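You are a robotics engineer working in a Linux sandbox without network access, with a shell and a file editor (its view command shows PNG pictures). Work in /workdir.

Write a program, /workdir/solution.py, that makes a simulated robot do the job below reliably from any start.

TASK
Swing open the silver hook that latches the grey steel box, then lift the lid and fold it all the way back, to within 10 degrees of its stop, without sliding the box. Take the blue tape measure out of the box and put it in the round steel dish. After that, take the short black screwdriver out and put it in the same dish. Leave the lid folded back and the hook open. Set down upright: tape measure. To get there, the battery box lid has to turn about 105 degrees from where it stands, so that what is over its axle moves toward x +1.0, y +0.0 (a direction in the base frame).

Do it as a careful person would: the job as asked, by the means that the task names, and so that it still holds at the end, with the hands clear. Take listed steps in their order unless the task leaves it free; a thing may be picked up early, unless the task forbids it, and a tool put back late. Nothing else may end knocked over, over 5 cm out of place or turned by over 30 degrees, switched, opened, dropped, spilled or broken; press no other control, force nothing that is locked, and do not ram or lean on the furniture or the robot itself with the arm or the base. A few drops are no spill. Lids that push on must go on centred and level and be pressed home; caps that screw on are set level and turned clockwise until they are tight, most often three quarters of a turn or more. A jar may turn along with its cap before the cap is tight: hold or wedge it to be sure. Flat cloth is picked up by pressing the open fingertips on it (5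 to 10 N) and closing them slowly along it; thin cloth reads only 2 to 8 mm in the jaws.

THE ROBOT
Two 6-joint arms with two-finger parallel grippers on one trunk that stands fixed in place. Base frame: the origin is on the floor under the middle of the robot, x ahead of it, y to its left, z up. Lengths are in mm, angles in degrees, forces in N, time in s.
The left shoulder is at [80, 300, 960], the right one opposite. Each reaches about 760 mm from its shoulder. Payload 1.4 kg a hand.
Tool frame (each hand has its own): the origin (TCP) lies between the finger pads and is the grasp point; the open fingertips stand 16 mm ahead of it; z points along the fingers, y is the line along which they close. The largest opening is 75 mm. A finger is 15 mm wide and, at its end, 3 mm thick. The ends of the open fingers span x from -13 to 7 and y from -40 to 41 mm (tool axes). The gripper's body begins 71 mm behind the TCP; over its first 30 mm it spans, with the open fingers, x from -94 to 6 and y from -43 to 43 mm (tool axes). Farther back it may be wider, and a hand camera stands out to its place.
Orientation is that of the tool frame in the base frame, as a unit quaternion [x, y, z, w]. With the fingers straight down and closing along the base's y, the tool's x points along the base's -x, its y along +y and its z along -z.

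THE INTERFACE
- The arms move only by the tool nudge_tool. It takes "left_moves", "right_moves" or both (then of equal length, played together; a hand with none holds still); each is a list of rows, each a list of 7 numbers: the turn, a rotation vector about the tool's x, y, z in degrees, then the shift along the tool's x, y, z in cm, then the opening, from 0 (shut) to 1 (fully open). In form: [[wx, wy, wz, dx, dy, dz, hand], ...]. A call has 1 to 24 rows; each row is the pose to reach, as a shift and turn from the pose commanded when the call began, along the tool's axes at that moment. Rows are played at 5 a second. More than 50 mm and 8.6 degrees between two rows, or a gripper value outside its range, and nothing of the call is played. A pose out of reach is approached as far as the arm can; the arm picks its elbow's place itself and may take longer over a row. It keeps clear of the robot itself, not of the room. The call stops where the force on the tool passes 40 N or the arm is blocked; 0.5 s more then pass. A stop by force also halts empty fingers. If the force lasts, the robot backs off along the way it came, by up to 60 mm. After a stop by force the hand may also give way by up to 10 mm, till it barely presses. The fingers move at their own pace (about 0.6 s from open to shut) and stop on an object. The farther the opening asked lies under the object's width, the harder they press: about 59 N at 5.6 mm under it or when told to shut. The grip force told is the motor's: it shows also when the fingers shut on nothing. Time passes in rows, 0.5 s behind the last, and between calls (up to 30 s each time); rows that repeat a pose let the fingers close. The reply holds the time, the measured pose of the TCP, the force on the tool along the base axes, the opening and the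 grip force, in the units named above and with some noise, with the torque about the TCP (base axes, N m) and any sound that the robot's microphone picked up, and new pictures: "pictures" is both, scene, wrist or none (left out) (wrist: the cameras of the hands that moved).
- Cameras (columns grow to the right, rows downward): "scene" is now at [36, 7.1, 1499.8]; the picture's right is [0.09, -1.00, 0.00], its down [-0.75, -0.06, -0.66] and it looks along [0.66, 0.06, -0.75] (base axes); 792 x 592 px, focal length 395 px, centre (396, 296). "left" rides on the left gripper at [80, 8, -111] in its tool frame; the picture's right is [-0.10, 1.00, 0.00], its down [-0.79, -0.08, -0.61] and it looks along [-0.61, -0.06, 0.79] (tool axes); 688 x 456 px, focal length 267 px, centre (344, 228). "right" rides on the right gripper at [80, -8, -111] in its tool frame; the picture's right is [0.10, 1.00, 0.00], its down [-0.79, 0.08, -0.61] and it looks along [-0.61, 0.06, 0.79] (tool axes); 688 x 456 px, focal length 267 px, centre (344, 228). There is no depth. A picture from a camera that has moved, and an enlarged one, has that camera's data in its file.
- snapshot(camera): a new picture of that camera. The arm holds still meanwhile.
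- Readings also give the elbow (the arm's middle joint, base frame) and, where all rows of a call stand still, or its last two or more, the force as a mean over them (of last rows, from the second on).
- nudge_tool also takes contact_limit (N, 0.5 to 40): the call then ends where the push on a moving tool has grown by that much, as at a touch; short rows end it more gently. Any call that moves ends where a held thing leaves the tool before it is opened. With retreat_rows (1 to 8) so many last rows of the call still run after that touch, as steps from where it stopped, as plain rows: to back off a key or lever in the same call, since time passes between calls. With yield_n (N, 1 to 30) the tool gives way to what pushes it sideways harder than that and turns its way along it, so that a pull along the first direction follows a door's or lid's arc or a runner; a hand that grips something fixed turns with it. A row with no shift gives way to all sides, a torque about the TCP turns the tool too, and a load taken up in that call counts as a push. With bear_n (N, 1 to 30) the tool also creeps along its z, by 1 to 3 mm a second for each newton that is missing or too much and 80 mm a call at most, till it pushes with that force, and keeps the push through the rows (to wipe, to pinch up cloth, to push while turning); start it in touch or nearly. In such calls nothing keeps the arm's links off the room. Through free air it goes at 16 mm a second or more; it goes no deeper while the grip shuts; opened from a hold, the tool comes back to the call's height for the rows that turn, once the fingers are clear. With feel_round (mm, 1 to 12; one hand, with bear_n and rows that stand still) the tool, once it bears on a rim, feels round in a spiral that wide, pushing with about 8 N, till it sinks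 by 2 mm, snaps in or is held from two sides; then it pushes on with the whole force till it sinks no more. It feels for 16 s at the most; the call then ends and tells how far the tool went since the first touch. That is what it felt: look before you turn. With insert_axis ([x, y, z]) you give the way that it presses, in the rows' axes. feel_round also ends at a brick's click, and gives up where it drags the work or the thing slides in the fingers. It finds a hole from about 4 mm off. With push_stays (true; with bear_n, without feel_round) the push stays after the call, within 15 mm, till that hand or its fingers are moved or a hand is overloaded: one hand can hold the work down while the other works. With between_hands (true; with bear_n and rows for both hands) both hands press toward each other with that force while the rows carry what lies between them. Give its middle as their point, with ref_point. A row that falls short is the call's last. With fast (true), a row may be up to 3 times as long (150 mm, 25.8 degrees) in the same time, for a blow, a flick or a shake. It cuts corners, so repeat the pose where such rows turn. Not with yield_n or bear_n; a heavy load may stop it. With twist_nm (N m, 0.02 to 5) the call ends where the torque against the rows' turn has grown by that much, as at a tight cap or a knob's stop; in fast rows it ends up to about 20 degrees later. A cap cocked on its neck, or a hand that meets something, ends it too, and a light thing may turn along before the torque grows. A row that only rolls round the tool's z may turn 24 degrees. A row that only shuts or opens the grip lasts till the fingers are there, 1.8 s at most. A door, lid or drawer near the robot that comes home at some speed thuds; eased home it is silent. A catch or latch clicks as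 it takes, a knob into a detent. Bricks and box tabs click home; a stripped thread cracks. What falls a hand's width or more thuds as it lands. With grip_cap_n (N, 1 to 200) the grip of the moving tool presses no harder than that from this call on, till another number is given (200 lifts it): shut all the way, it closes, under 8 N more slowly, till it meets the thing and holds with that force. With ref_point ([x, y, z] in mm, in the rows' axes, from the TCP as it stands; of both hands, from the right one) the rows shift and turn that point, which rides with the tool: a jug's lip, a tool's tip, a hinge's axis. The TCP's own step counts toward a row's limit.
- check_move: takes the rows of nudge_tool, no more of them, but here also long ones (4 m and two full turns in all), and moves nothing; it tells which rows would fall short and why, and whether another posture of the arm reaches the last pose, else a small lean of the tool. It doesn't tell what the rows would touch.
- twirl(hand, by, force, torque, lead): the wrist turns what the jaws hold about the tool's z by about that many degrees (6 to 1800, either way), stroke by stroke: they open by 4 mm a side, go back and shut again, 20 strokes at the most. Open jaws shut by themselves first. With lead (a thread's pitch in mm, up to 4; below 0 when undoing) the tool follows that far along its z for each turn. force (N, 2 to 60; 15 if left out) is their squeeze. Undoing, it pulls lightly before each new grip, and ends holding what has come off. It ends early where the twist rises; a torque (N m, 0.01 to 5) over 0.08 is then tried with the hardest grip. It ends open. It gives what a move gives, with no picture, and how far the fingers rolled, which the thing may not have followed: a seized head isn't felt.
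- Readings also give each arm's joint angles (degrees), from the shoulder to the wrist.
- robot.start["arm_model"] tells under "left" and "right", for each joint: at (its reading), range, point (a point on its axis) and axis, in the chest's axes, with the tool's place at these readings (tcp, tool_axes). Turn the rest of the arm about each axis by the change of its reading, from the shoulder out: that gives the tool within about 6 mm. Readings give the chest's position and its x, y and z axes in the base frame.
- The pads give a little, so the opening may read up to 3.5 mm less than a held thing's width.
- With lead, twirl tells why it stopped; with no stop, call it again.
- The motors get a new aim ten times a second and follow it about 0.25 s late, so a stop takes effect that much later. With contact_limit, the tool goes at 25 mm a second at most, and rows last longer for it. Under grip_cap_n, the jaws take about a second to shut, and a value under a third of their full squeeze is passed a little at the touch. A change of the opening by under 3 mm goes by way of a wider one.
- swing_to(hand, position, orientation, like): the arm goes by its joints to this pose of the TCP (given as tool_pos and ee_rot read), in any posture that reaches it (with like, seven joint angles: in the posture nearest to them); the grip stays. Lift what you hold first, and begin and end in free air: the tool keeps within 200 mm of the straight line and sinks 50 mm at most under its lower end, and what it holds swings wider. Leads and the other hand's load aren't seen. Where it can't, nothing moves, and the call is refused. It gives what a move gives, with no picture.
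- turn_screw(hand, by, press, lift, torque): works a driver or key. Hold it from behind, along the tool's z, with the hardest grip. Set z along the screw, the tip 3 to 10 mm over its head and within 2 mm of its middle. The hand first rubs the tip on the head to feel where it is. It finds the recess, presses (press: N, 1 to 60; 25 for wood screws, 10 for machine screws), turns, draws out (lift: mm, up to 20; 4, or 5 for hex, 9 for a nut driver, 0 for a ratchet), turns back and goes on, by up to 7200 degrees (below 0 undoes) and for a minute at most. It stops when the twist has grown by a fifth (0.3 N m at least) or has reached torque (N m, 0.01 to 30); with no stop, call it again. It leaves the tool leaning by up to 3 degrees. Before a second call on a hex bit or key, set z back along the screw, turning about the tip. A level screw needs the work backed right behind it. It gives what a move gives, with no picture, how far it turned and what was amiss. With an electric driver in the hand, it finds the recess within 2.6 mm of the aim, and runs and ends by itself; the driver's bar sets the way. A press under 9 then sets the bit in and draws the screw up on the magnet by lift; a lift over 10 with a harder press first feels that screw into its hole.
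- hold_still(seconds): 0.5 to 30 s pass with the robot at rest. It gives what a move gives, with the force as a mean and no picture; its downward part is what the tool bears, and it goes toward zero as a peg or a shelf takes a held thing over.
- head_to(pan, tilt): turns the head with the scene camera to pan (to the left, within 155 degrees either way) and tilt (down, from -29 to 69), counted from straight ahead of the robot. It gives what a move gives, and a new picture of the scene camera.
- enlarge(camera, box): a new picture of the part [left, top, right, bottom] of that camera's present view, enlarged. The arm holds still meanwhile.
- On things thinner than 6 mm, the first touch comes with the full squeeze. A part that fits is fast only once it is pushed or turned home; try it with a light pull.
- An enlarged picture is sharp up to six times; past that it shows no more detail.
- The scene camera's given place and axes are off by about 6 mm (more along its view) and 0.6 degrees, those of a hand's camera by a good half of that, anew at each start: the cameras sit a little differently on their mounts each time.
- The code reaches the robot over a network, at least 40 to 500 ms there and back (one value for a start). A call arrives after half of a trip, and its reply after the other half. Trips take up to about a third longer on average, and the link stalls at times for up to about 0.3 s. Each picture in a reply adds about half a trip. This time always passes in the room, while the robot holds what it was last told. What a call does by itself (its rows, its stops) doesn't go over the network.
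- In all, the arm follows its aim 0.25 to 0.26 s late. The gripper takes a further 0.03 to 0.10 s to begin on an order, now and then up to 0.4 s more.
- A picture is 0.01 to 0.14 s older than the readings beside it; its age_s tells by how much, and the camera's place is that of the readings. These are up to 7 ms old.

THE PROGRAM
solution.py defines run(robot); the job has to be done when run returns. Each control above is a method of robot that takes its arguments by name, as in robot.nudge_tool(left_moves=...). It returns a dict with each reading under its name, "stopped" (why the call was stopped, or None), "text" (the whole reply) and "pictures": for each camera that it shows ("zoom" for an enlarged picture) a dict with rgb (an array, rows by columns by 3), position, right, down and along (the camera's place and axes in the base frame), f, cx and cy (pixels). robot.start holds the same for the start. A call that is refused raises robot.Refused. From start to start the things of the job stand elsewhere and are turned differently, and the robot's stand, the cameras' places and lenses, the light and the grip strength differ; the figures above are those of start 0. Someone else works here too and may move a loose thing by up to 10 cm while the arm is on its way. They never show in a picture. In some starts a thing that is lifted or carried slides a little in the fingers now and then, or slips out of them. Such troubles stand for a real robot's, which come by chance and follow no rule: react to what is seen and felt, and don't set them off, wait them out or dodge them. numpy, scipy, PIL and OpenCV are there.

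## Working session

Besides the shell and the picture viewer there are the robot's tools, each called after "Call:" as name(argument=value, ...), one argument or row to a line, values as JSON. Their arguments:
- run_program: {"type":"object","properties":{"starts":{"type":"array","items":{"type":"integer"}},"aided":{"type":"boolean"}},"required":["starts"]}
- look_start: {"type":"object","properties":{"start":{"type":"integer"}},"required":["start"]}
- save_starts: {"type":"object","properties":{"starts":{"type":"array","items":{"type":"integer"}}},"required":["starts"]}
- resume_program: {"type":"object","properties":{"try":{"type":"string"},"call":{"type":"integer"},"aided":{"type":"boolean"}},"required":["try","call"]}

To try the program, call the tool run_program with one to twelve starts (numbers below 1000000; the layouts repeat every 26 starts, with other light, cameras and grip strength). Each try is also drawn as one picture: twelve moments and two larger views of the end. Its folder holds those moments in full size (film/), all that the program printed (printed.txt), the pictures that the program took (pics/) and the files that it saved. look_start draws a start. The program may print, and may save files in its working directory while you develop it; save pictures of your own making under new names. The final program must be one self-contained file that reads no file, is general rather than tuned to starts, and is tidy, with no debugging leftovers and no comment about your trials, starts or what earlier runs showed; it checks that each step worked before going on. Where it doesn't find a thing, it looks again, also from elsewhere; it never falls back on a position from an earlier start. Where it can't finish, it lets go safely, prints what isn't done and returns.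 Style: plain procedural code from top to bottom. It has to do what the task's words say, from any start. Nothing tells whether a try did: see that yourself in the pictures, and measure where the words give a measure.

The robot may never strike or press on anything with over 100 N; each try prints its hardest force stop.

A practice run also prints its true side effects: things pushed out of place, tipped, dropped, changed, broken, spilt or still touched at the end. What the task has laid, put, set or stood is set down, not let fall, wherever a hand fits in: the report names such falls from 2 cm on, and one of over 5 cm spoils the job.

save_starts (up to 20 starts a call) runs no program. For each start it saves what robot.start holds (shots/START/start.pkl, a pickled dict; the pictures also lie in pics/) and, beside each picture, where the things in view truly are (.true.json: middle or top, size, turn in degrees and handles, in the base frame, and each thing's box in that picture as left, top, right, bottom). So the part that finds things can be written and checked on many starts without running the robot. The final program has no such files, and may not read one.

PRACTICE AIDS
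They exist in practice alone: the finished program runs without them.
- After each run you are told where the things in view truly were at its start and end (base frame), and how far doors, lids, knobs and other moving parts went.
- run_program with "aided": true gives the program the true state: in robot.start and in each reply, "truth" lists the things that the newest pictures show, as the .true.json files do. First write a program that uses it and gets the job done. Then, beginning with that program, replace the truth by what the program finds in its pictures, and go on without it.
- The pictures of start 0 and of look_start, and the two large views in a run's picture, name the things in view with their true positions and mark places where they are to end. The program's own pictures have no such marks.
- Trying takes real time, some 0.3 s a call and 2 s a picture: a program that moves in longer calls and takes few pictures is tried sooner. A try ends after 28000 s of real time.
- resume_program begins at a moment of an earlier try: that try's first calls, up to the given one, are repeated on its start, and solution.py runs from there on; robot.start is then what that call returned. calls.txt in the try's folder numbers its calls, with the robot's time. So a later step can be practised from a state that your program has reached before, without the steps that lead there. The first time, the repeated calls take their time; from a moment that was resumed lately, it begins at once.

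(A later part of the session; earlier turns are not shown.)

View /workdir/pics/w.png

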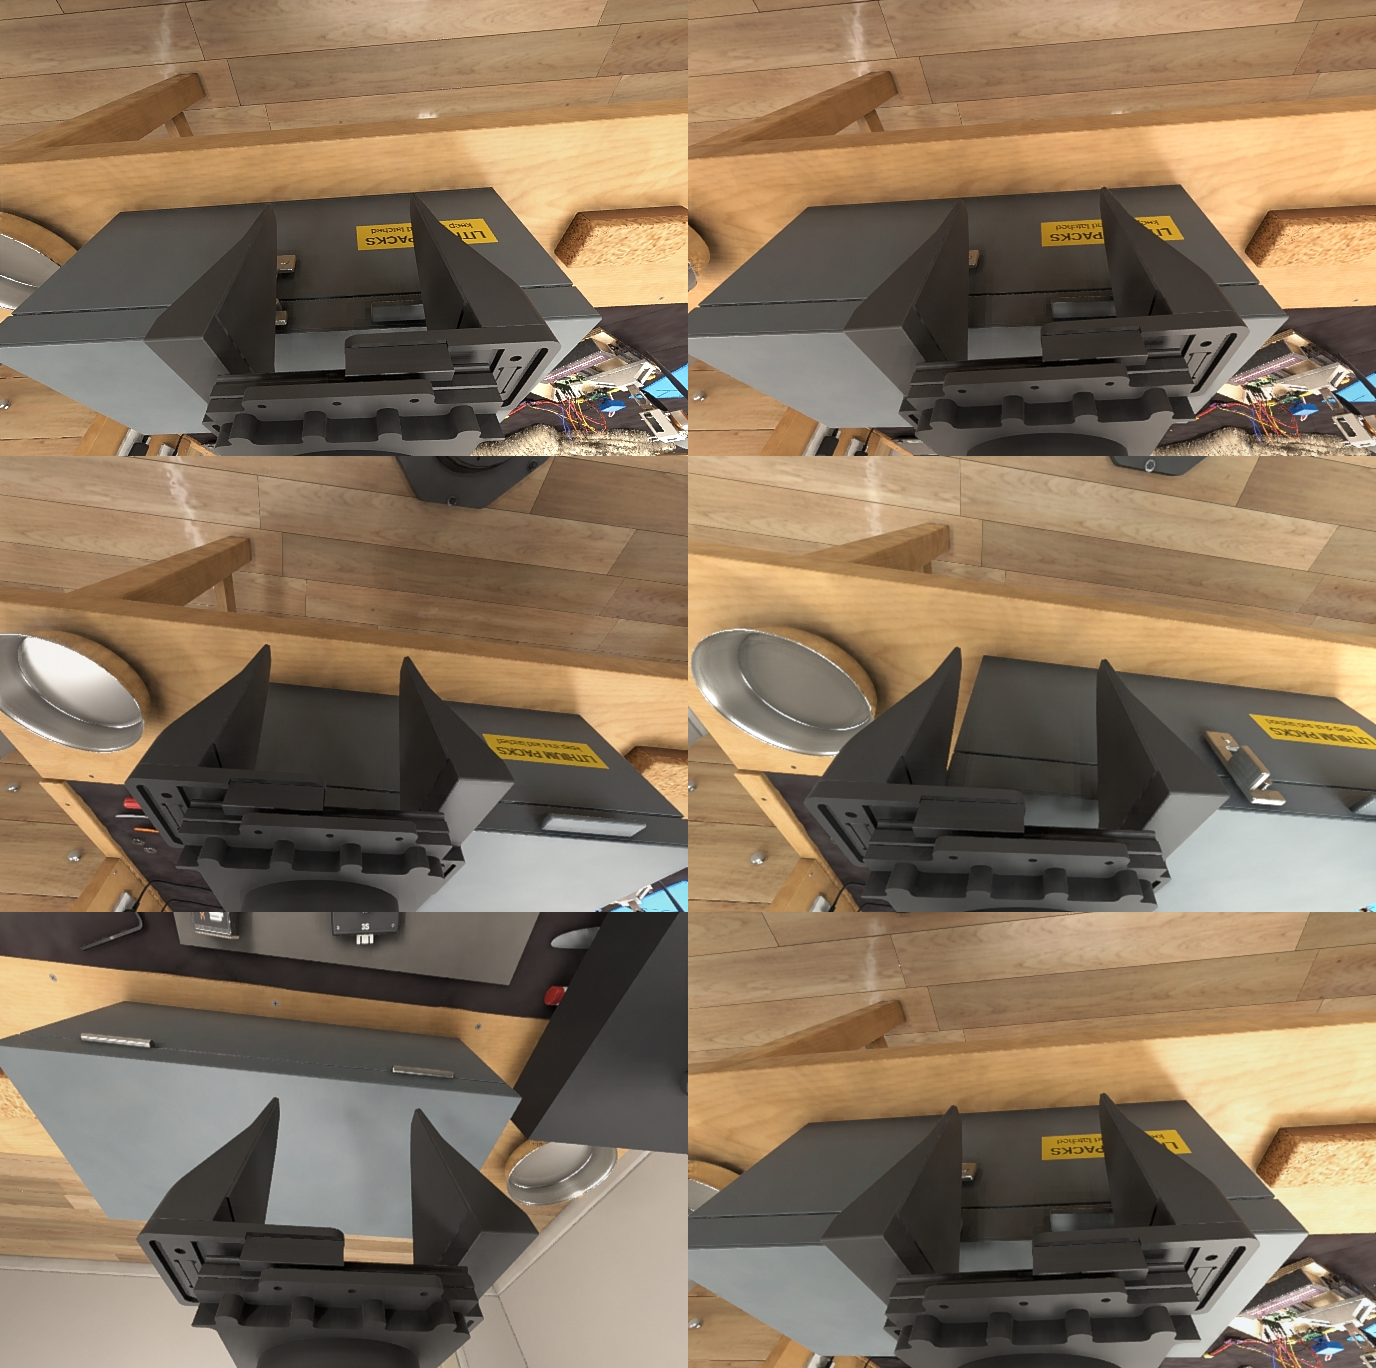

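```bash
mkdir -p /workdir/dev && cd /workdir/dev && cat > kin_probe.py <<'E'
import pickle,numpy as np
from scipy.spatial.transform import Rotation as Rot
np.set_printoptions(precision=2,suppress=True,linewidth=150)
def fk(m,q):
    T=np.eye(4);pts=[];axs=[]
    for a,p,q0,qi in zip(m['axis'],m['point'],m['at'],q):
        a=np.array(a);p=np.array(p)
        pts.append(T[:3,:3]@p+T[:3,3]);axs.append(T[:3,:3]@a)
        A=np.eye(4);A[:3,:3]=Rot.from_rotvec(a*np.radians(qi-q0)).as_matrix();A[:3,3]=p-A[:3,:3]@p
        T=T@A
    E=np.eye(4);E[:3,:3]=np.array(m['tool_axes']).T;E[:3,3]=m['tcp']
    return T@E,np.array(pts),np.array(axs)
for h in ['left','right']:
    L=[]
    for i in range(26):
        m=pickle.load(open(f'../shots/{i}/start.pkl','rb'))['arm_model'][h]
        T,p,a=fk(m,[0,0,0,90,0,90,0])
        L.append(np.vstack([T[:3,:3].T,T[:3,3],p,a]))
    L=np.array(L);print(h);print(np.hstack([L.mean(0),L.std(0)]))
E
python3 kin_probe.py
cat > /workdir/solution.py <<'E'
import numpy as np, pickle
from scipy.spatial.transform import Rotation as Rot
np.set_printoptions(precision=1,suppress=True,linewidth=150)
def pose(r,h):
    T=np.eye(4);T[:3,:3]=Rot.from_quat(r[h+'_ee_rot']).as_matrix();T[:3,3]=r[h+'_tool_pos'];return T
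def run(robot):
    h='right'
    cmd={'T':pose(robot.start,h)}
    log=[]
    def go(T,g=1,pic='none',step=35):
        D=np.linalg.inv(cmd['T'])@T
        w=np.degrees(Rot.from_matrix(D[:3,:3]).as_rotvec());d=D[:3,3]
        n=int(max(1,np.ceil(np.linalg.norm(w)/7),np.ceil(np.linalg.norm(d)/step)))
        rows=[[*(w*k/n),*(d*k/n/10),g] for k in range(1,n+1)]
        r=robot.nudge_tool(**{h+'_moves':[[float(x) for x in q] for q in rows]},pictures=pic)
        cmd['T']=T
        M=pose(r,h)
        print(r['time'],'cmd',T[:3,3],'err',M[:3,3]-T[:3,3],np.degrees(Rot.from_matrix(M[:3,:3]@T[:3,:3].T).as_rotvec()),'F',r[h+'_ft_force'],r['stopped'],r[h+'_joint angles'])
        return r
    def P(x,y,z,tilt=0,yaw=0,roll=0):
        T=np.eye(4);T[:3,:3]=(Rot.from_euler('z',yaw,degrees=True)*Rot.from_euler('y',180-tilt,degrees=True)*Rot.from_euler('z',roll,degrees=True)).as_matrix();T[:3,3]=x,y,z;return T
    hook=[t for t in robot.start['truth'] if t['name']=='battery box hook'][0]
    b=hook['box'];cx=(b[0]+b[2])/2;cy=(b[1]+b[3])/2
    r=robot.enlarge(camera='scene',box=[int(cx-80),int(cy-45),int(cx+40),int(cy+45)])
    print(r['text'])
    go(P(330,-280,950))
    go(P(340,-10,930,0,0),pic='wrist')
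    r=go(P(350,0,900,20,0),pic='wrist')
    print(r['text'])
    robot.enlarge(camera='right',box=[260,150,430,320])
    go(P(360,0,870,40,0),pic='wrist')
    robot.enlarge(camera='right',box=[260,150,430,320])
    go(P(370,-50,880,20,50),pic='wrist')
    robot.enlarge(camera='right',box=[260,130,430,300])
    go(P(360,90,890,30,10),pic='wrist')
    robot.enlarge(camera='right',box=[260,150,430,320])
    go(P(360,90,890,30,10),g=0,pic='both')
    for d in [(0,0,2),(0,0,4),(0,0,6),(0,0,4),(0,0,2),(0,0,0),(0,2,0),(0,4,0),(0,6,0),(0,4,0),(0,2,0),(0,0,0),(-2,0,0),(-4,0,0),(-6,0,0),(-4,0,0),(-2,0,0),(0,0,0)]:
        go(P(360+d[0],90+d[1],890+d[2],30,10),g=0)
    r=robot.hold_still(seconds=3);print(r['text'])
    r=robot.check_move(right_moves=[[0,0,0,0,0,10,0],[0,0,0,0,0,60,0]]);print(r)
E
```

```text
left
[[  0.     0.    -1.     0.     0.     0.  ]
 [  0.     1.     0.     0.     0.     0.  ]
 [  1.    -0.     0.     0.     0.     0.  ]
 [565.29 299.99 279.98   0.04   0.05   0.05]
 [ 60.   300.   -40.9    0.     0.     0.  ]
 [ 80.   299.99   0.     0.01   0.02   0.  ]
 [ 80.   299.99   0.     0.01   0.02   0.  ]
 [ 80.01 299.98 264.     0.03   0.03   0.03]
 [325.02 299.97 323.99   0.03   0.03   0.04]
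 [399.   299.99 363.48   0.04   0.03   0.05]
 [434.31 299.99 323.98   0.04   0.03   0.05]
 [  0.     0.    -1.     0.     0.     0.  ]
 [  0.     1.     0.     0.     0.     0.  ]
 [  0.     0.     0.     0.     0.     0.  ]
 [  0.     1.     0.     0.     0.     0.  ]
 [  0.     1.     0.     0.     0.     0.  ]
 [ -0.    -0.     1.     0.     0.     0.  ]
 [ -1.     0.    -0.     0.     0.     0.  ]]
right
[[   0.     -0.     -1.      0.      0.      0.  ]
 [   0.      1.     -0.      0.      0.      0.  ]
 [   1.      0.      0.      0.      0.      0.  ]
 [ 565.3  -299.99  280.01    0.04    0.05    0.04]
 [  60.   -300.    -40.9     0.      0.      0.  ]
 [  80.   -299.98    0.      0.01    0.03    0.  ]
 [  80.   -299.98    0.      0.01    0.03    0.  ]
 [  80.   -299.98  263.99    0.04    0.03    0.03]
 [ 325.   -299.97  324.      0.03    0.03    0.03]
 [ 399.   -299.99  363.5     0.04    0.03    0.05]
 [ 434.3  -300.    324.01    0.03    0.03    0.04]
 [   0.      0.      1.      0.      0.      0.  ]
 [  -0.      1.      0.      0.      0.      0.  ]
 [   0.      0.      0.      0.      0.      0.  ]
 [  -0.      1.      0.      0.      0.      0.  ]
 [  -0.      1.     -0.      0.      0.      0.  ]
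 [   0.     -0.     -1.      0.      0.      0.  ]
 [   1.      0.      0.      0.      0.      0.  ]]
```

Call:
run_program(
  starts=[1],
  aided=true,
)

```text
start 1: the program crashed; ended at 0 s after 0 calls; force stops 0; side effects: none; picture: runs/003_start1/film.png
truly, at the start (base frame, mm): battery box hook middle [401.0, -7.0, 880.0], turned to 0.0 degrees (shut 0.0, open 70.0); battery box lid middle [508.0, 1.0, 904.0], turned to -0.0 degrees (shut 0.0, open 105.0); steel parts dish middle [514.0, -420.0, 781.0], turned -12.0 degrees; sanding block middle [480.0, 350.0, 775.0], turned -90.0 degrees; marker pen middle [668.0, -340.0, 769.0], turned -87.0 degrees; 4 mm hex key middle [680.0, 185.0, 762.0], turned -70.0 degrees; steel battery box middle [510.0, 0.0, 821.0], turned -90.0 degrees; grey propeller middle [722.0, -350.0, 765.0], turned -84.0 degrees; orange propeller middle [782.0, -345.0, 765.0], turned -94.0 degrees; big battery middle [780.0, 420.0, 781.0], turned 148.0 degrees; small battery middle [735.0, 70.0, 778.0], turned 178.0 degrees; cell checker middle [732.0, -60.0, 773.0], turned -82.0 degrees; logger's USB plug middle [807.0, 201.0, 764.0], turned 96.0 degrees; spinner nut middle [752.0, 561.0, 874.0], turned -134.0 degrees; black propeller middle [761.0, 553.0, 874.0], turned -134.0 degrees; motor bell middle [777.0, 537.0, 874.0], turned to 0.0 degrees (shut 0.0, open 360.0)
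truly, at the end (base frame, mm): battery box hook middle [401.0, -7.0, 880.0], turned to 0.0 degrees (shut 0.0, open 70.0); battery box lid middle [508.0, 1.0, 904.0], turned to -0.0 degrees (shut 0.0, open 105.0); steel parts dish middle [514.0, -420.0, 781.0], turned -12.0 degrees; sanding block middle [480.0, 350.0, 775.0], turned -90.0 degrees; marker pen middle [668.0, -340.0, 769.0], turned -87.0 degrees; 4 mm hex key middle [680.0, 185.0, 762.0], turned -70.0 degrees; steel battery box middle [510.0, 0.0, 821.0], turned -90.0 degrees; grey propeller middle [722.0, -350.0, 765.0], turned -84.0 degrees; orange propeller middle [782.0, -345.0, 765.0], turned -94.0 degrees; big battery middle [780.0, 420.0, 781.0], turned 148.0 degrees; small battery middle [735.0, 70.0, 778.0], turned 178.0 degrees; cell checker middle [732.0, -60.0, 773.0], turned -82.0 degrees; logger's USB plug middle [807.0, 201.0, 764.0], turned 96.0 degrees; spinner nut middle [752.0, 561.0, 874.0], turned -134.0 degrees; black propeller middle [761.0, 553.0, 874.0], turned -134.0 degrees; motor bell middle [777.0, 537.0, 874.0], turned to 0.0 degrees (shut 0.0, open 360.0)
truly, parts that move: battery box hook turns from 0 (shut) to 70 (open) degrees: 0 at the start, 0 to 0 on the way, 0 at the end; battery box lid turns from 0 (shut) to 105 (open) degrees: -0 at the start, -0 to -0 on the way, -0 at the end; motor bell turns from 0 (shut) to 360 (open) degrees: 0 at the start, 0 to 0 on the way, 0 at the end
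Traceback (most recent call last):
  File "solution.py", line 23, in run
    b=hook['box'];cx=(b[0]+b[2])/2;cy=(b[1]+b[3])/2
      ~~~~^^^^^^^
KeyError: 'box'
```

```bash
cd /workdir; python3 - <<'E'
s=open('solution.py').read()
s=s.replace("b=hook['box'];cx=(b[0]+b[2])/2;cy=(b[1]+b[3])/2","c=robot.start['pictures']['scene'];d=np.array(hook['centre'])-c['position'];cx=c['cx']+c['f']*(d@c['right'])/(d@c['along']);cy=c['cy']+c['f']*(d@c['down'])/(d@c['along'])")
open('solution.py','w').write(s)
E
```

```text
(no output)
```

Call:
run_program(
  starts=[1],
  aided=true,
)

```text
start 1: the program ran to its end; ended at 33 s after 32 calls; force stops 0; side effects: safe box lid is still touched; safe box hook is still touched; picture: runs/004_start1/film.png
truly, at the start (base frame, mm): battery box hook middle [401.0, -7.0, 880.0], turned to 0.0 degrees (shut 0.0, open 70.0); battery box lid middle [508.0, 1.0, 904.0], turned to -0.0 degrees (shut 0.0, open 105.0); steel parts dish middle [514.0, -420.0, 781.0], turned -12.0 degrees; sanding block middle [480.0, 350.0, 775.0], turned -90.0 degrees; marker pen middle [668.0, -340.0, 769.0], turned -87.0 degrees; 4 mm hex key middle [680.0, 185.0, 762.0], turned -70.0 degrees; steel battery box middle [510.0, 0.0, 821.0], turned -90.0 degrees; grey propeller middle [722.0, -350.0, 765.0], turned -84.0 degrees; orange propeller middle [782.0, -345.0, 765.0], turned -94.0 degrees; big battery middle [780.0, 420.0, 781.0], turned 148.0 degrees; small battery middle [735.0, 70.0, 778.0], turned 178.0 degrees; cell checker middle [732.0, -60.0, 773.0], turned -82.0 degrees; logger's USB plug middle [807.0, 201.0, 764.0], turned 96.0 degrees; spinner nut middle [752.0, 561.0, 874.0], turned -134.0 degrees;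 black propeller middle [761.0, 553.0, 874.0], turned -134.0 degrees; motor bell middle [777.0, 537.0, 874.0], turned to 0.0 degrees (shut 0.0, open 360.0)
truly, at the end (base frame, mm): battery box hook middle [392.0, 50.0, 880.0], turned to -0.0 degrees (shut 0.0, open 70.0); battery box lid middle [499.0, 45.0, 904.0], turned to -0.0 degrees (shut 0.0, open 105.0); steel parts dish middle [514.0, -420.0, 781.0], turned -12.0 degrees; sanding block middle [480.0, 350.0, 775.0], turned -90.0 degrees; steel battery box middle [501.0, 44.0, 821.0], turned -97.0 degrees; 4 mm hex key middle [680.0, 185.0, 762.0], turned -70.0 degrees; small battery middle [735.0, 70.0, 778.0], turned 178.0 degrees; cell checker middle [732.0, -60.0, 773.0], turned -82.0 degrees; big battery middle [780.0, 420.0, 781.0], turned 148.0 degrees; spinner nut middle [752.0, 561.0, 874.0], turned -134.0 degrees; logger's USB plug middle [807.0, 201.0, 764.0], turned 96.0 degrees; black propeller middle [761.0, 553.0, 874.0], turned -134.0 degrees; motor bell middle [777.0, 537.0, 874.0], turned to 0.0 degrees (shut 0.0, open 360.0)
truly, parts that move: battery box hook turns from 0 (shut) to 70 (open) degrees: 0 at the start, 0 to 0 on the way, -0 at the end; battery box lid turns from 0 (shut) to 105 (open) degrees: -0 at the start, -0 to -0 on the way, -0 at the end; motor bell turns from 0 (shut) to 360 (open) degrees: 0 at the start, 0 to 0 on the way, 0 at the end
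3], [0.0, -0.0003, 1.0]]
head pan, tilt: [-10.6, 52.4]
{'stopped': None, 'text': 'right hand would fall short: row 2 (row 2: the arm is stretched; short by 331.0 mm and 0.0 degrees; no clear posture reaches the last pose from here)', 'right hand would fall short': 'row 2 (row 2: the arm is stretched; short by 331.0 mm and 0.0 degrees; no clear posture reaches the last pose from here)', 'truth': [{'name': 'battery box hook', 'centre': [392.0, 50.0, 880.0], 'handles': [[383.0, 48.0, 887.0]], 'moves': 'turns', 'axis': [0.99, -0.12, 0.0], 'pivot': [396.0, 57.0, 855.0], 'now': -0.0, 'shut_open': [0.0, 70.0]}, {'name': 'battery box lid', 'centre': [499.0, 45.0, 904.0], 'handles': [[403.0, 152.0, 901.0]], 'moves': 'turns', 'axis': [0.12, 0.99, 0.0], 'pivot': [602.0, 31.0, 884.0], 'now': -0.0, 'shut_open': [0.0, 105.0]}, {'name': 'steel parts dish', 'centre': [514.0, -420.0, 781.0], 'size': [150.0, 146.0, 42.0], 'yaw': -12.0, 'tilt': 0, 'foot_top_z': [760.0, 802.0]}, {'name': 'sanding block', 'centre': [480.0, 350.0, 775.0], 'size': [110.0, 62.0, 30.0], 'yaw': -90.0, 'tilt': 0, 'foot_top_z': [760.0, 790.0]}, {'name': 'steel battery box', 'centre': [501.0, 44.0, 821.0], 'size': [390.0, 200.0, 123.0], 'yaw': -97.0, 'tilt': 0, 'foot_top_z': [760.0, 883.0]}, {'name': '4 mm hex key', 'centre': [680.0, 185.0, 762.0], 'size': [76.0, 29.0, 4.0], 'yaw': -70.0, 'tilt': 0, 'foot_top_z': [760.0, 764.0], 'handles': [[666.0, 188.0, 762.0]]}, {'name': 'small battery', 'centre': [735.0, 70.0, 778.0], 'size': [105.0, 34.0, 24.0], 'yaw': 178.0, 'tilt': 0, 'foot_top_z': [766.0, 790.0]}, {'name': 'cell checker', 'centre': [732.0, -60.0, 773.0], 'size': [62.0, 15.0, 84.0], 'yaw': -82.0, 'tilt': 90, 'foot_top_z': [766.0, 781.0]}, {'name': 'big battery', 'centre': [780.0, 420.0, 781.0], 'size': [129.0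, 42.0, 24.0], 'yaw': 148.0, 'tilt': 0, 'foot_top_z': [769.0, 793.0]}, {'name': 'spinner nut', 'centre': [752.0, 561.0, 874.0], 'size': [10.0, 10.0, 13.0], 'yaw': -134.0, 'tilt': 90, 'foot_top_z': [870.0, 879.0]}, {'name': "logger's USB plug", 'centre': [807.0, 201.0, 764.0], 'size': [11.0, 8.0, 27.0], 'yaw': 96.0, 'tilt': 90, 'foot_top_z': [760.0, 768.0]}, {'name': 'black propeller', 'centre': [761.0, 553.0, 874.0], 'size': [159.0, 154.0, 9.0], 'yaw': -134.0, 'tilt': 90, 'foot_top_z': [798.0, 951.0]}, {'name': 'motor bell', 'centre': [777.0, 537.0, 874.0], 'moves': 'turns', 'axis': [-0.72, 0.69, 0.0], 'pivot': [791.0, 524.0, 874.0], 'now': 0.0, 'shut_open': [0.0, 360.0]}], 'pictures': {}}
```

```bash
cd /workdir/runs/004_start1; ls . pics film | tr '\n' ' '; grep -v truth printed.txt | grep cmd | cut -c1-200; head -5 calls.txt | cut -c1-200; cat pics/001*json | cut -c1-300
```

```text
.: calls.txt film film.png pics printed.txt solution.py  film: 00_0s.png 01_5s.png 02_5s.png 03_12s.png 04_13s.png 05_13s.png 06_19s.png 07_19s.png 08_24s.png 09_29s.png 10_29s.png 11_33s.png  pics: 000_left.json 000_left.png 000_right.json 000_right.png 000_scene.json 000_scene.png 001_zoom.json 001_zoom.png 003_right.json 003_right.png 004_right.json 004_right.png 006_zoom.json 006_zoom.png 007_right.json 007_right.png 008_zoom.json 008_zoom.png 009_right.json 009_right.png 010_zoom.json 010_zoom.png 011_right.json 011_right.png 013_zoom.json 013_zoom.png 014_right.json 014_right.png 014_scene.json 014_scene.png 1.5 cmd [ 330. -280.  950.] err [ 3.5  0.5 -0.9] [ 0.2 -0.1  0. ] F [6.2, -0.4, 2.0] None [3.6, 10.3, 0.0, 100.4, 69.2, 89.8, 3.6]
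3.8 cmd [340. -10. 930.] err [-1.5 -0.9  1.9] [ 0.6 -0.2  0.2] F [-6.5, -5.3, -2.1] None [41.8, 36.9, 0.0, 66.5, 76.0, 89.6, 41.6]
5.1 cmd [350.   0. 900.] err [ 0.5 -1.2 -2.9] [-0.5  0.8  0.3] F [3.6, 4.7, 1.3] None [47.2, 28.3, 0.0, 87.2, 51.5, 104.2, 45.3]
6.7 cmd [360.   0. 870.] err [-0.6 -0.1 -4.3] [-0.1  0.8 -0.3] F [3.1, 4.9, -0.5] None [52.7, 22.4, 0.0, 108.5, 23.1, 120.2, 45.8]
9.4 cmd [370. -50. 880.] err [-12.2  -0.3   2.4] [0.1 1.8 0.2] F [-7.9, -2.7, -0.6] None [39.0, 21.2, 0.0, 101.6, 38.9, 85.1, -10.0]
11.6 cmd [360.  90. 890.] err [  5.2 -47.   -7.8] [-9.1  0.2 -2.7] F [-3.1, -13.1, -1.1] None [54.3, 37.9, 0.0, 77.1, 50.4, 116.2, 41.1]
13.5 cmd [360.  90. 890.] err [  3.8 -36.9  -3.6] [-5.8  0.7 -5. ] F [-1.9, -9.8, 0.7] None [54.4, 37.8, 0.0, 76.1, 50.4, 114.8, 44.4]
14.5 cmd [360.  90. 892.] err [  3.8 -36.8  -5.6] [-5.8  0.7 -5. ] F [-2.8, -11.3, 0.0] None [54.4, 37.8, 0.0, 76.1, 50.4, 114.8, 44.5]
15.3 cmd [360.  90. 894.] err [  3.8 -36.8  -7.5] [-5.8  0.7 -5.1] F [-3.6, -12.0, -1.7] None [54.4, 37.8, 0.0, 76.1, 50.5, 114.8, 44.6]
16.2 cmd [360.  90. 896.] err [  3.8 -36.8  -9.5] [-5.8  0.7 -5.2] F [-2.9, -13.6, -1.7] None [54.4, 37.8, 0.0, 76.1, 50.5, 114.8, 44.6]
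17.1 cmd [360.  90. 894.] err [  3.8 -36.8  -7.6] [-5.7  0.9 -5.2] F [-0.1, -7.2, 1.9] None [54.4, 37.8, 0.0, 76.1, 50.4, 114.7, 44.7]
17.9 cmd [360.  90. 892.] err [  3.7 -36.6  -5.5] [-5.7  0.7 -5.3] F [0.0, -8.9, 0.1] None [54.4, 37.8, 0.0, 76.1, 50.5, 114.7, 44.7]
18.8 cmd [360.  90. 890.] err [  3.7 -36.6  -3.6] [-5.7  0.7 -5.3] F [-0.4, -9.2, 1.4] None [54.4, 37.8, 0.0, 76.1, 50.4, 114.7, 44.8]
19.7 cmd [360.  92. 890.] err [  3.7 -38.5  -3.7] [-5.7  0.8 -5.3] F [-1.5, -11.4, 0.5] None [54.4, 37.8, 0.0, 76.1, 50.4, 114.7, 44.8]
20.5 cmd [360.  94. 890.] err [  3.8 -40.3  -3.9] [-5.7  0.8 -5.4] F [-4.0, -15.1, 0.3] None [54.4, 38.0, 0.0, 75.9, 50.7, 114.7, 45.0]
21.4 cmd [360.  96. 890.] err [  3.7 -42.   -3.9] [-5.9  1.1 -5.8] F [-5.3, -15.3, 0.3] None [54.4, 38.4, 0.0, 75.1, 51.5, 114.8, 45.4]
22.3 cmd [360.  94. 890.] err [  3.8 -40.1  -3.7] [-5.9  1.1 -5.8] F [0.1, -9.2, 1.7] None [54.4, 38.4, 0.0, 75.1, 51.4, 114.8, 45.4]
23.2 cmd [360.  92. 890.] err [  3.9 -38.2  -3.6] [-5.9  1.1 -5.8] F [1.1, -4.1, 3.4] None [54.4, 38.3, 0.0, 75.2, 51.4, 114.7, 45.4]
24.1 cmd [360.  90. 890.] err [  3.9 -36.3  -3.6] [-5.7  1.  -5.7] F [1.1, -3.5, 2.1] None [54.4, 38.0, 0.0, 75.7, 50.9, 114.6, 45.3]
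24.9 cmd [358.  90. 890.] err [  5.7 -36.2  -3.7] [-5.3  0.8 -5.7] F [1.8, -3.6, 3.0] None [54.4, 37.7, 0.0, 76.3, 50.3, 114.6, 45.3]
25.8 cmd [356.  90. 890.] err [  7.6 -36.1  -3.5] [-5.3  0.8 -5.7] F [2.5, -3.6, 2.6] None [54.4, 37.7, 0.0, 76.3, 50.3, 114.6, 45.3]
26.7 cmd [354.  90. 890.] err [  9.4 -35.9  -3.5] [-5.1  0.8 -5.8] F [4.3, -3.1, 2.2] None [54.4, 37.6, 0.0, 76.5, 50.1, 114.6, 45.4]
27.6 cmd [356.  90. 890.] err [  7.5 -36.   -3.7] [-5.1  0.8 -5.8] F [2.1, -4.5, 1.8] None [54.4, 37.6, 0.0, 76.5, 50.1, 114.6, 45.4]
28.4 cmd [358.  90. 890.] err [  5.7 -36.1  -3.8] [-5.1  0.8 -5.8] F [-0.6, -9.2, 0.5] None [54.4, 37.6, 0.0, 76.4, 50.1, 114.6, 45.4]
29.3 cmd [360.  90. 890.] err [  3.9 -36.2  -3.9] [-5.1  0.8 -5.8] F [-3.5, -10.0, 0.7] None [54.4, 37.6, 0.0, 76.4, 50.1, 114.6, 45.3]
1 0.2 s enlarge
2 1.5 s nudge_tool
3 3.8 s nudge_tool
4 5.1 s nudge_tool
5 5.4 s enlarge
{"position": [30.9, -14.4, 1494.3], "right": [-0.1845, -0.9828, 0.0], "down": [-0.7787, 0.1462, -0.6101], "along": [0.5996, -0.1126, -0.7923], "f": 2536.5, "cx": 803.8, "cy": -13.2, "age_s": 0.028}
```

View /workdir/runs/004_start1/film.png

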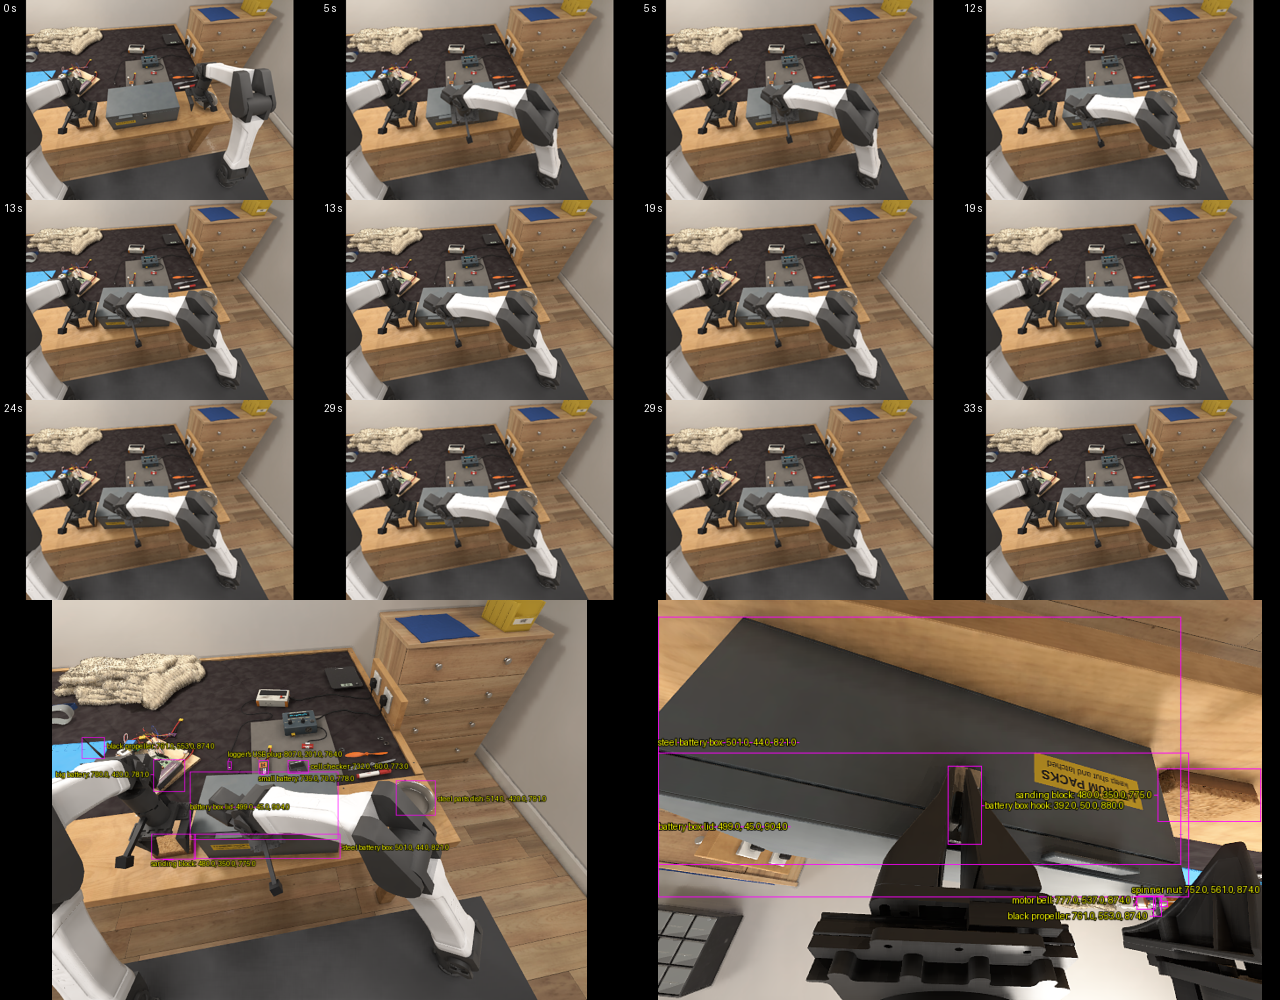

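```bash
cd /workdir/runs/004_start1/pics; cat > /workdir/dev/mont.py <<'E'
import sys
from PIL import Image,ImageDraw
out=sys.argv[1];cols=int(sys.argv[2]);w=int(sys.argv[3]);fs=sys.argv[4:]
ims=[Image.open(f).convert('RGB') for f in fs]
ims=[i.resize((w,int(i.height*w/i.width)),Image.LANCZOS) for i in ims]
h=max(i.height for i in ims)
M=Image.new('RGB',(w*cols,h*((len(ims)+cols-1)//cols)))
for k,i in enumerate(ims):
    ImageDraw.Draw(i).text((3,3),'/'.join(fs[k].split('/')[-3:]).replace('pics/','').replace('.png',''),fill=(0,255,0))
    M.paste(i,((k%cols)*w,(k//cols)*h))
M.save(out)
E
python3 /workdir/dev/mont.py /workdir/pics/a.png 3 500 001_zoom.png 006_zoom.png 008_zoom.png 010_zoom.png 013_zoom.png 009_right.png; python3 -c "
from PIL import Image
print(Image.open('001_zoom.png').size,Image.open('006_zoom.png').size)"
```

```text
(792, 592) (688, 456)
```

View /workdir/pics/a.png

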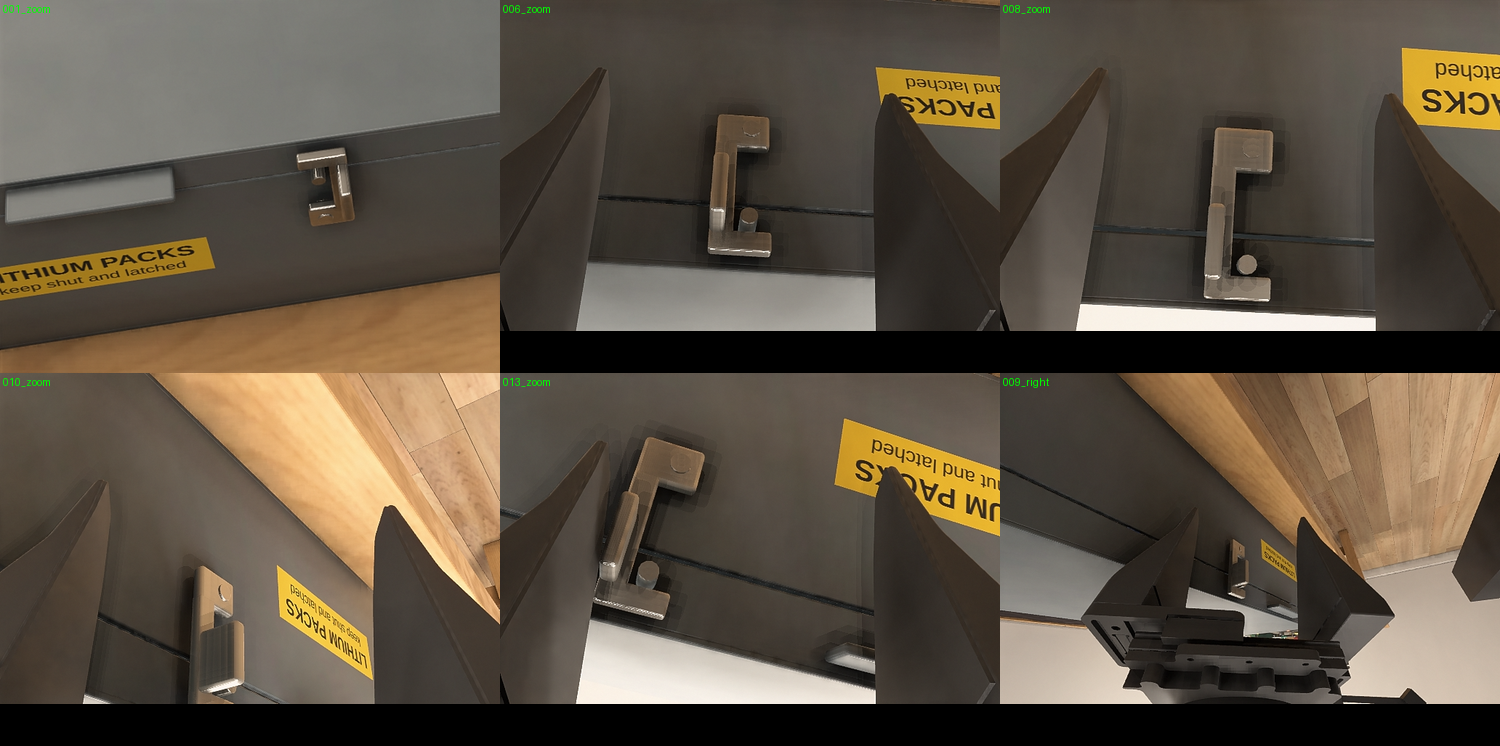

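```bash
cd /workdir
cat > /workdir/solution.py <<'E'
import numpy as np, pickle
from scipy.spatial.transform import Rotation as Rot
np.set_printoptions(precision=1,suppress=True,linewidth=150)
def pose(r,h):
    T=np.eye(4);T[:3,:3]=Rot.from_quat(r[h+'_ee_rot']).as_matrix();T[:3,3]=r[h+'_tool_pos'];return T
def run(robot):
    h='right'
    cmd={'T':pose(robot.start,h)}
    log=[]
    def go(T,g=1,pic='none',step=35):
        D=np.linalg.inv(cmd['T'])@T
        w=np.degrees(Rot.from_matrix(D[:3,:3]).as_rotvec());d=D[:3,3]
        n=int(max(1,np.ceil(np.linalg.norm(w)/7),np.ceil(np.linalg.norm(d)/step)))
        rows=[[*(w*k/n),*(d*k/n/10),g] for k in range(1,n+1)]
        r=robot.nudge_tool(**{h+'_moves':[[float(x) for x in q] for q in rows]},pictures=pic)
        cmd['T']=T
        M=pose(r,h)
        print(r['time'],'cmd',T[:3,3],'err',M[:3,3]-T[:3,3],np.degrees(Rot.from_matrix(M[:3,:3]@T[:3,:3].T).as_rotvec()),'F',r[h+'_ft_force'],r['stopped'],r[h+'_joint angles'])
        return r
    def P(x,y,z,tilt=0,yaw=0,roll=0):
        T=np.eye(4);T[:3,:3]=(Rot.from_euler('z',yaw,degrees=True)*Rot.from_euler('y',180-tilt,degrees=True)*Rot.from_euler('z',roll,degrees=True)).as_matrix();T[:3,3]=x,y,z;return T
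    def shot(r):
        M=pose(r,h);c=robot.snapshot(camera='scene')['pictures']['scene']
        d=(M@[0,0,-70,1])[:3]-c['position'];cx=c['cx']+c['f']*(d@c['right'])/(d@c['along']);cy=c['cy']+c['f']*(d@c['down'])/(d@c['along'])
        z=robot.enlarge(camera='scene',box=[int(cx-140),int(cy-105),int(cx+140),int(cy+105)])
        log.append((M,z['pictures']['zoom'],r[h+'_grip_width']))
    go(P(397,-300,1000))
    go(P(480,-100,1130,60,40))
    robot.head_to(pan=-15,tilt=40)
    for roll in [0,-45,-90]:
        for g in [1,0]:
            go(P(420,80,1200,90,65,roll),g=g)
            shot(go(P(420,80,1200,90,65,roll),g=g))
    for roll in [45,90,115]:
        for g in [1,0]:
            go(P(420,80,1200,90,65,roll),g=g) if roll!=45 or g==0 else (go(P(420,80,1200,90,65,0)),go(P(420,80,1200,90,65,45)))
            shot(go(P(420,80,1200,90,65,roll),g=g))
    pickle.dump(log,open('hand.pkl','wb'))
    go(P(420,0,1100,60,45,0))
    go(P(400,-150,1000,30,10))
    for d in [(0,0,2),(0,0,4),(0,0,6),(0,0,8),(0,0,6),(0,0,4),(0,0,2),(0,0,0),(0,2,0),(0,4,0),(0,6,0),(0,4,0),(0,2,0),(0,0,0),(-2,0,0),(-4,0,0),(-6,0,0),(-4,0,0),(-2,0,0),(0,0,0)]:
        go(P(400+d[0],-150+d[1],1000+d[2],30,10),g=1)
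    r=robot.hold_still(seconds=3);print(r['right_tool_pos'],r['right_ft_force'])
E
```

```text
(no output)
```

Call:
run_program(
  starts=[5],
)

```text
start 5: the program ran to its end; ended at 98 s after 75 calls; force stops 0; side effects: none; picture: runs/005_start5/film.png
truly, at the start (base frame, mm): battery box hook middle [401.0, -207.0, 880.0], turned to 0.0 degrees (shut 0.0, open 70.0); battery box lid middle [508.0, -199.0, 904.0], turned to -0.0 degrees (shut 0.0, open 105.0); dish top [432.0, -565.0, 774.0], turned 170.0 degrees; steel parts dish middle [432.0, -565.0, 781.0], turned 170.0 degrees; sanding block middle [480.0, 150.0, 775.0], turned -90.0 degrees; steel battery box middle [510.0, -200.0, 821.0], turned -90.0 degrees; spinner nut middle [752.0, 361.0, 874.0], turned -134.0 degrees; black propeller middle [761.0, 353.0, 874.0], turned -134.0 degrees; motor bell middle [777.0, 337.0, 874.0], turned to 0.0 degrees (shut 0.0, open 360.0); big battery middle [780.0, 220.0, 781.0], turned 148.0 degrees; cell checker middle [732.0, -260.0, 773.0], turned -82.0 degrees; 4 mm hex key middle [680.0, -15.0, 762.0], turned -70.0 degrees
truly, at the end (base frame, mm): battery box hook middle [401.0, -207.0, 880.0], turned to 0.0 degrees (shut 0.0, open 70.0); battery box lid middle [508.0, -199.0, 904.0], turned to -0.0 degrees (shut 0.0, open 105.0); steel parts dish middle [432.0, -565.0, 781.0], turned 170.0 degrees; sanding block middle [480.0, 150.0, 775.0], turned -90.0 degrees; steel battery box middle [510.0, -200.0, 821.0], turned -90.0 degrees; spinner nut middle [752.0, 361.0, 874.0], turned -134.0 degrees; black propeller middle [761.0, 353.0, 874.0], turned -134.0 degrees; motor bell middle [777.0, 337.0, 874.0], turned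 to 0.0 degrees (shut 0.0, open 360.0); 4 mm hex key middle [680.0, -15.0, 762.0], turned -70.0 degrees; small battery middle [735.0, -130.0, 778.0], turned 178.0 degrees; big battery middle [780.0, 220.0, 781.0], turned 148.0 degrees; small screw middle [758.0, -63.0, 762.0], turned 40.0 degrees
truly, parts that move: battery box hook turns from 0 (shut) to 70 (open) degrees: 0 at the start, 0 to 0 on the way, 0 at the end; battery box lid turns from 0 (shut) to 105 (open) degrees: -0 at the start, -0 to -0 on the way, -0 at the end; motor bell turns from 0 (shut) to 360 (open) degrees: 0 at the start, 0 to 0 on the way, 0 at the end
0.2 -0.   0.7] F [-2.5, -1.3, -2.2] None [26.0, 3.9, 0.0, 97.5, 49.3, 97.4, 13.4]
73.9 cmd [ 400. -150. 1006.] err [-2.2  1.4 -1.5] [ 0.1 -0.   0.6] F [-2.7, -1.2, -2.1] None [25.9, 3.9, 0.0, 97.2, 49.6, 97.4, 13.4]
75.1 cmd [ 400. -150. 1008.] err [-2.3  1.6 -0.9] [ 0.1 -0.   0.6] F [-5.0, -2.5, -4.2] None [26.0, 3.9, 0.0, 96.6, 50.2, 97.4, 13.4]
76.3 cmd [ 400. -150. 1006.] err [-2.1  1.3  1.1] [ 0.2 -0.   0.6] F [-1.5, -0.5, -0.6] None [25.9, 3.9, 0.0, 96.6, 50.1, 97.4, 13.4]
77.4 cmd [ 400. -150. 1004.] err [-1.6  1.9  2.8] [ 0.3 -0.3  0.6] F [-0.8, 1.6, 2.0] None [25.9, 3.9, 0.0, 96.7, 49.9, 97.4, 13.4]
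78.5 cmd [ 400. -150. 1002.] err [-2.2  1.8  3.4] [ 0.2 -0.   0.6] F [0.6, 0.9, 1.3] None [25.9, 3.9, 0.0, 97.0, 49.7, 97.4, 13.4]
79.7 cmd [ 400. -150. 1000.] err [-2.2  1.6  3. ] [ 0.2 -0.   0.6] F [-0.1, 0.7, 2.5] None [25.9, 3.9, 0.0, 97.5, 49.3, 97.4, 13.5]
80.9 cmd [ 400. -148. 1000.] err [-2.   0.8  2.9] [ 0.3 -0.1  0.5] F [-0.5, -0.8, 0.9] None [26.1, 4.0, 0.0, 97.5, 49.2, 97.5, 13.7]
82.0 cmd [ 400. -146. 1000.] err [-1.9 -0.5  1.5] [ 0.2 -0.   0.4] F [-1.5, -1.6, 0.4] None [26.2, 4.2, 0.0, 97.5, 49.2, 97.7, 13.9]
83.2 cmd [ 400. -144. 1000.] err [-2.2 -1.   0.2] [0.1 0.1 0.4] F [-4.8, -3.5, -2.7] None [26.5, 4.4, 0.0, 97.5, 49.1, 97.9, 14.2]
84.3 cmd [ 400. -146. 1000.] err [-2.  -0.3  0.3] [0.2 0.1 0.3] F [-1.6, -0.9, -0.1] None [26.3, 4.4, 0.0, 97.5, 49.1, 97.8, 14.1]
85.5 cmd [ 400. -148. 1000.] err [-1.3  1.2  0.5] [0.1 0.1 0.2] F [-0.6, 0.6, 0.2] None [26.2, 4.4, 0.0, 97.5, 49.1, 97.8, 14.1]
86.6 cmd [ 400. -150. 1000.] err [-1.3  2.1  0.4] [0.1 0.1 0.1] F [0.8, 1.7, 0.8] None [26.1, 4.4, 0.0, 97.5, 49.1, 97.8, 13.9]
87.8 cmd [ 398. -150. 1000.] err [-0.8  1.4 -1.8] [-0.1  0.4  0.1] F [2.6, 1.8, 0.3] None [26.1, 4.3, 0.0, 98.0, 49.2, 97.8, 14.0]
88.9 cmd [ 396. -150. 1000.] err [-0.7  0.8 -3.1] [-0.2  0.7  0.2] F [3.4, 1.7, 1.1] None [26.1, 4.1, 0.0, 98.5, 49.1, 97.8, 14.0]
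90.1 cmd [ 394. -150. 1000.] err [-0.1  0.  -3.3] [-0.2  0.7  0.2] F [5.0, 3.6, 2.5] None [26.1, 3.7, 0.0, 98.9, 49.0, 97.8, 14.0]
91.3 cmd [ 396. -150. 1000.] err [-1.9 -0.2 -3.6] [-0.2  0.7  0.2] F [-2.0, 0.3, -1.3] None [26.1, 3.8, 0.0, 98.9, 49.0, 97.8, 14.0]
92.5 cmd [ 398. -150. 1000.] err [-3.9 -0.2 -3.6] [-0.2  0.7  0.2] F [-2.3, -0.4, -2.2] None [26.1, 3.8, 0.0, 98.9, 49.0, 97.8, 14.0]
93.6 cmd [ 400. -150. 1000.] err [-4.4  0.4 -1.7] [-0.1  0.4  0.1] F [-6.0, -1.6, -3.0] None [26.0, 3.8, 0.0, 98.6, 49.0, 97.8, 13.9]
[395.8, -149.6, 998.6] [-3.7, -1.0, -1.8]
```

```bash
cd /workdir/runs/005_start5; ls; head -12 printed.txt | cut -c1-170; cat > /workdir/dev/handviz.py <<'E'
import pickle,numpy as np,cv2
log=pickle.load(open('/workdir/runs/005_start5/hand.pkl','rb'))
for i,(M,c,g) in enumerate(log):
    im=c['rgb'].copy()
    im=(255*(im/255.)**0.6).astype(np.uint8)
    def pr(p):
        d=(M@np.r_[p,1])[:3]-c['position'];return (int(c['cx']+c['f']*(d@c['right'])/(d@c['along'])),int(c['cy']+c['f']*(d@c['down'])/(d@c['along'])))
    for a,col in zip(np.eye(3),[(255,0,0),(0,255,0),(0,0,255)]):
        cv2.line(im,pr([0,0,0]),pr(a*30),col,1)
    cam=np.linalg.inv(M)@np.r_[c['position'],1]
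    cv2.putText(im,str(np.round(cam[:3]))+' g%.0f'%g,(10,40),0,.8,(255,255,0),2)
    cv2.imwrite(f'/workdir/pics/h{i:02d}.png',im[...,::-1])
E
python3 /workdir/dev/handviz.py; cd /workdir/pics; python3 ../dev/mont.py a.png 3 520 h00.png h02.png h04.png h06.png h08.png h10.png h01.png h05.png h09.png
```

```text
calls.txt
film
film.png
hand.pkl
pics
printed.txt
solution.py
1.8 cmd [ 397. -300. 1000.] err [ 0.2 -0.3  1.5] [ 0.5 -0.6  0.1] F [-7.5, 1.9, -4.3] None [-0.2, 24.6, 0.0, 69.5, 85.3, 89.6, -0.3]
5.0 cmd [ 480. -100. 1130.] err [ 2.   0.1 -3.6] [-0.3  0.8 -0.6] F [-1.0, -1.8, -1.1] None [20.5, 5.5, 0.0, 83.1, 33.5, 73.7, -9.7]
9.0 cmd [ 420.   80. 1200.] err [-1.3 -3.   4.7] [-0.1 -0.7 -0.4] F [-1.4, -2.5, -1.0] None [38.4, 4.5, 0.0, 93.6, -8.3, 63.8, -0.6]
10.2 cmd [ 420.   80. 1200.] err [-1.5 -2.9  4.6] [-0.1 -0.7 -0.4] F [-0.2, -1.4, 1.1] None [38.4, 4.5, 0.0, 93.7, -8.3, 63.7, -0.6]
13.1 cmd [ 420.   80. 1200.] err [-1.9 -2.2  4.5] [-0.  -0.7 -0.3] F [-2.4, -1.1, -1.1] None [38.5, 4.5, 0.0, 93.8, -8.7, 63.7, -0.5]
14.2 cmd [ 420.   80. 1200.] err [-2.  -2.1  4.4] [-0.  -0.7 -0.3] F [-2.2, -1.5, 0.1] None [38.5, 4.5, 0.0, 93.8, -8.7, 63.7, -0.5]
17.9 cmd [ 420.   80. 1200.] err [ 1.6  2.3 -4.4] [-0.5  1.   0.3] F [3.1, 2.2, 2.0] None [42.8, 3.1, 0.0, 99.0, -11.1, 67.5, -44.7]
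19.1 cmd [ 420.   80. 1200.] err [ 1.6  2.4 -4.4] [-0.5  1.   0.3] F [3.5, 2.3, 2.0] None [42.8, 3.1, 0.0, 99.0, -11.1, 67.5, -44.7]
22.0 cmd [ 420.   80. 1200.] err [ 2.   2.1 -4.4] [-0.5  0.6  0.1] F [2.1, 2.4, -0.2] None [42.8, 3.0, 0.0, 99.4, -11.8, 67.7, -44.9]
23.1 cmd [ 420.   80. 1200.] err [ 2.   2.1 -4.4] [-0.5  0.6  0.1] F [2.2, 2.5, 0.9] None [42.8, 3.0, 0.0, 99.4, -11.8, 67.7, -44.9]
26.9 cmd [ 420.   80. 1200.] err [ 1.8  1.6 -5.1] [-0.2  0.9  0.2] F [4.0, 2.2, 1.7] None [44.6, 2.0, 0.0, 107.6, -18.9, 69.4, -89.5]
28.0 cmd [ 420.   80. 1200.] err [ 1.8  1.6 -5.2] [-0.2  1.   0.3] F [4.0, 3.0, 1.3] None [44.6, 2.0, 0.0, 107.6, -18.9, 69.4, -89.5]
```

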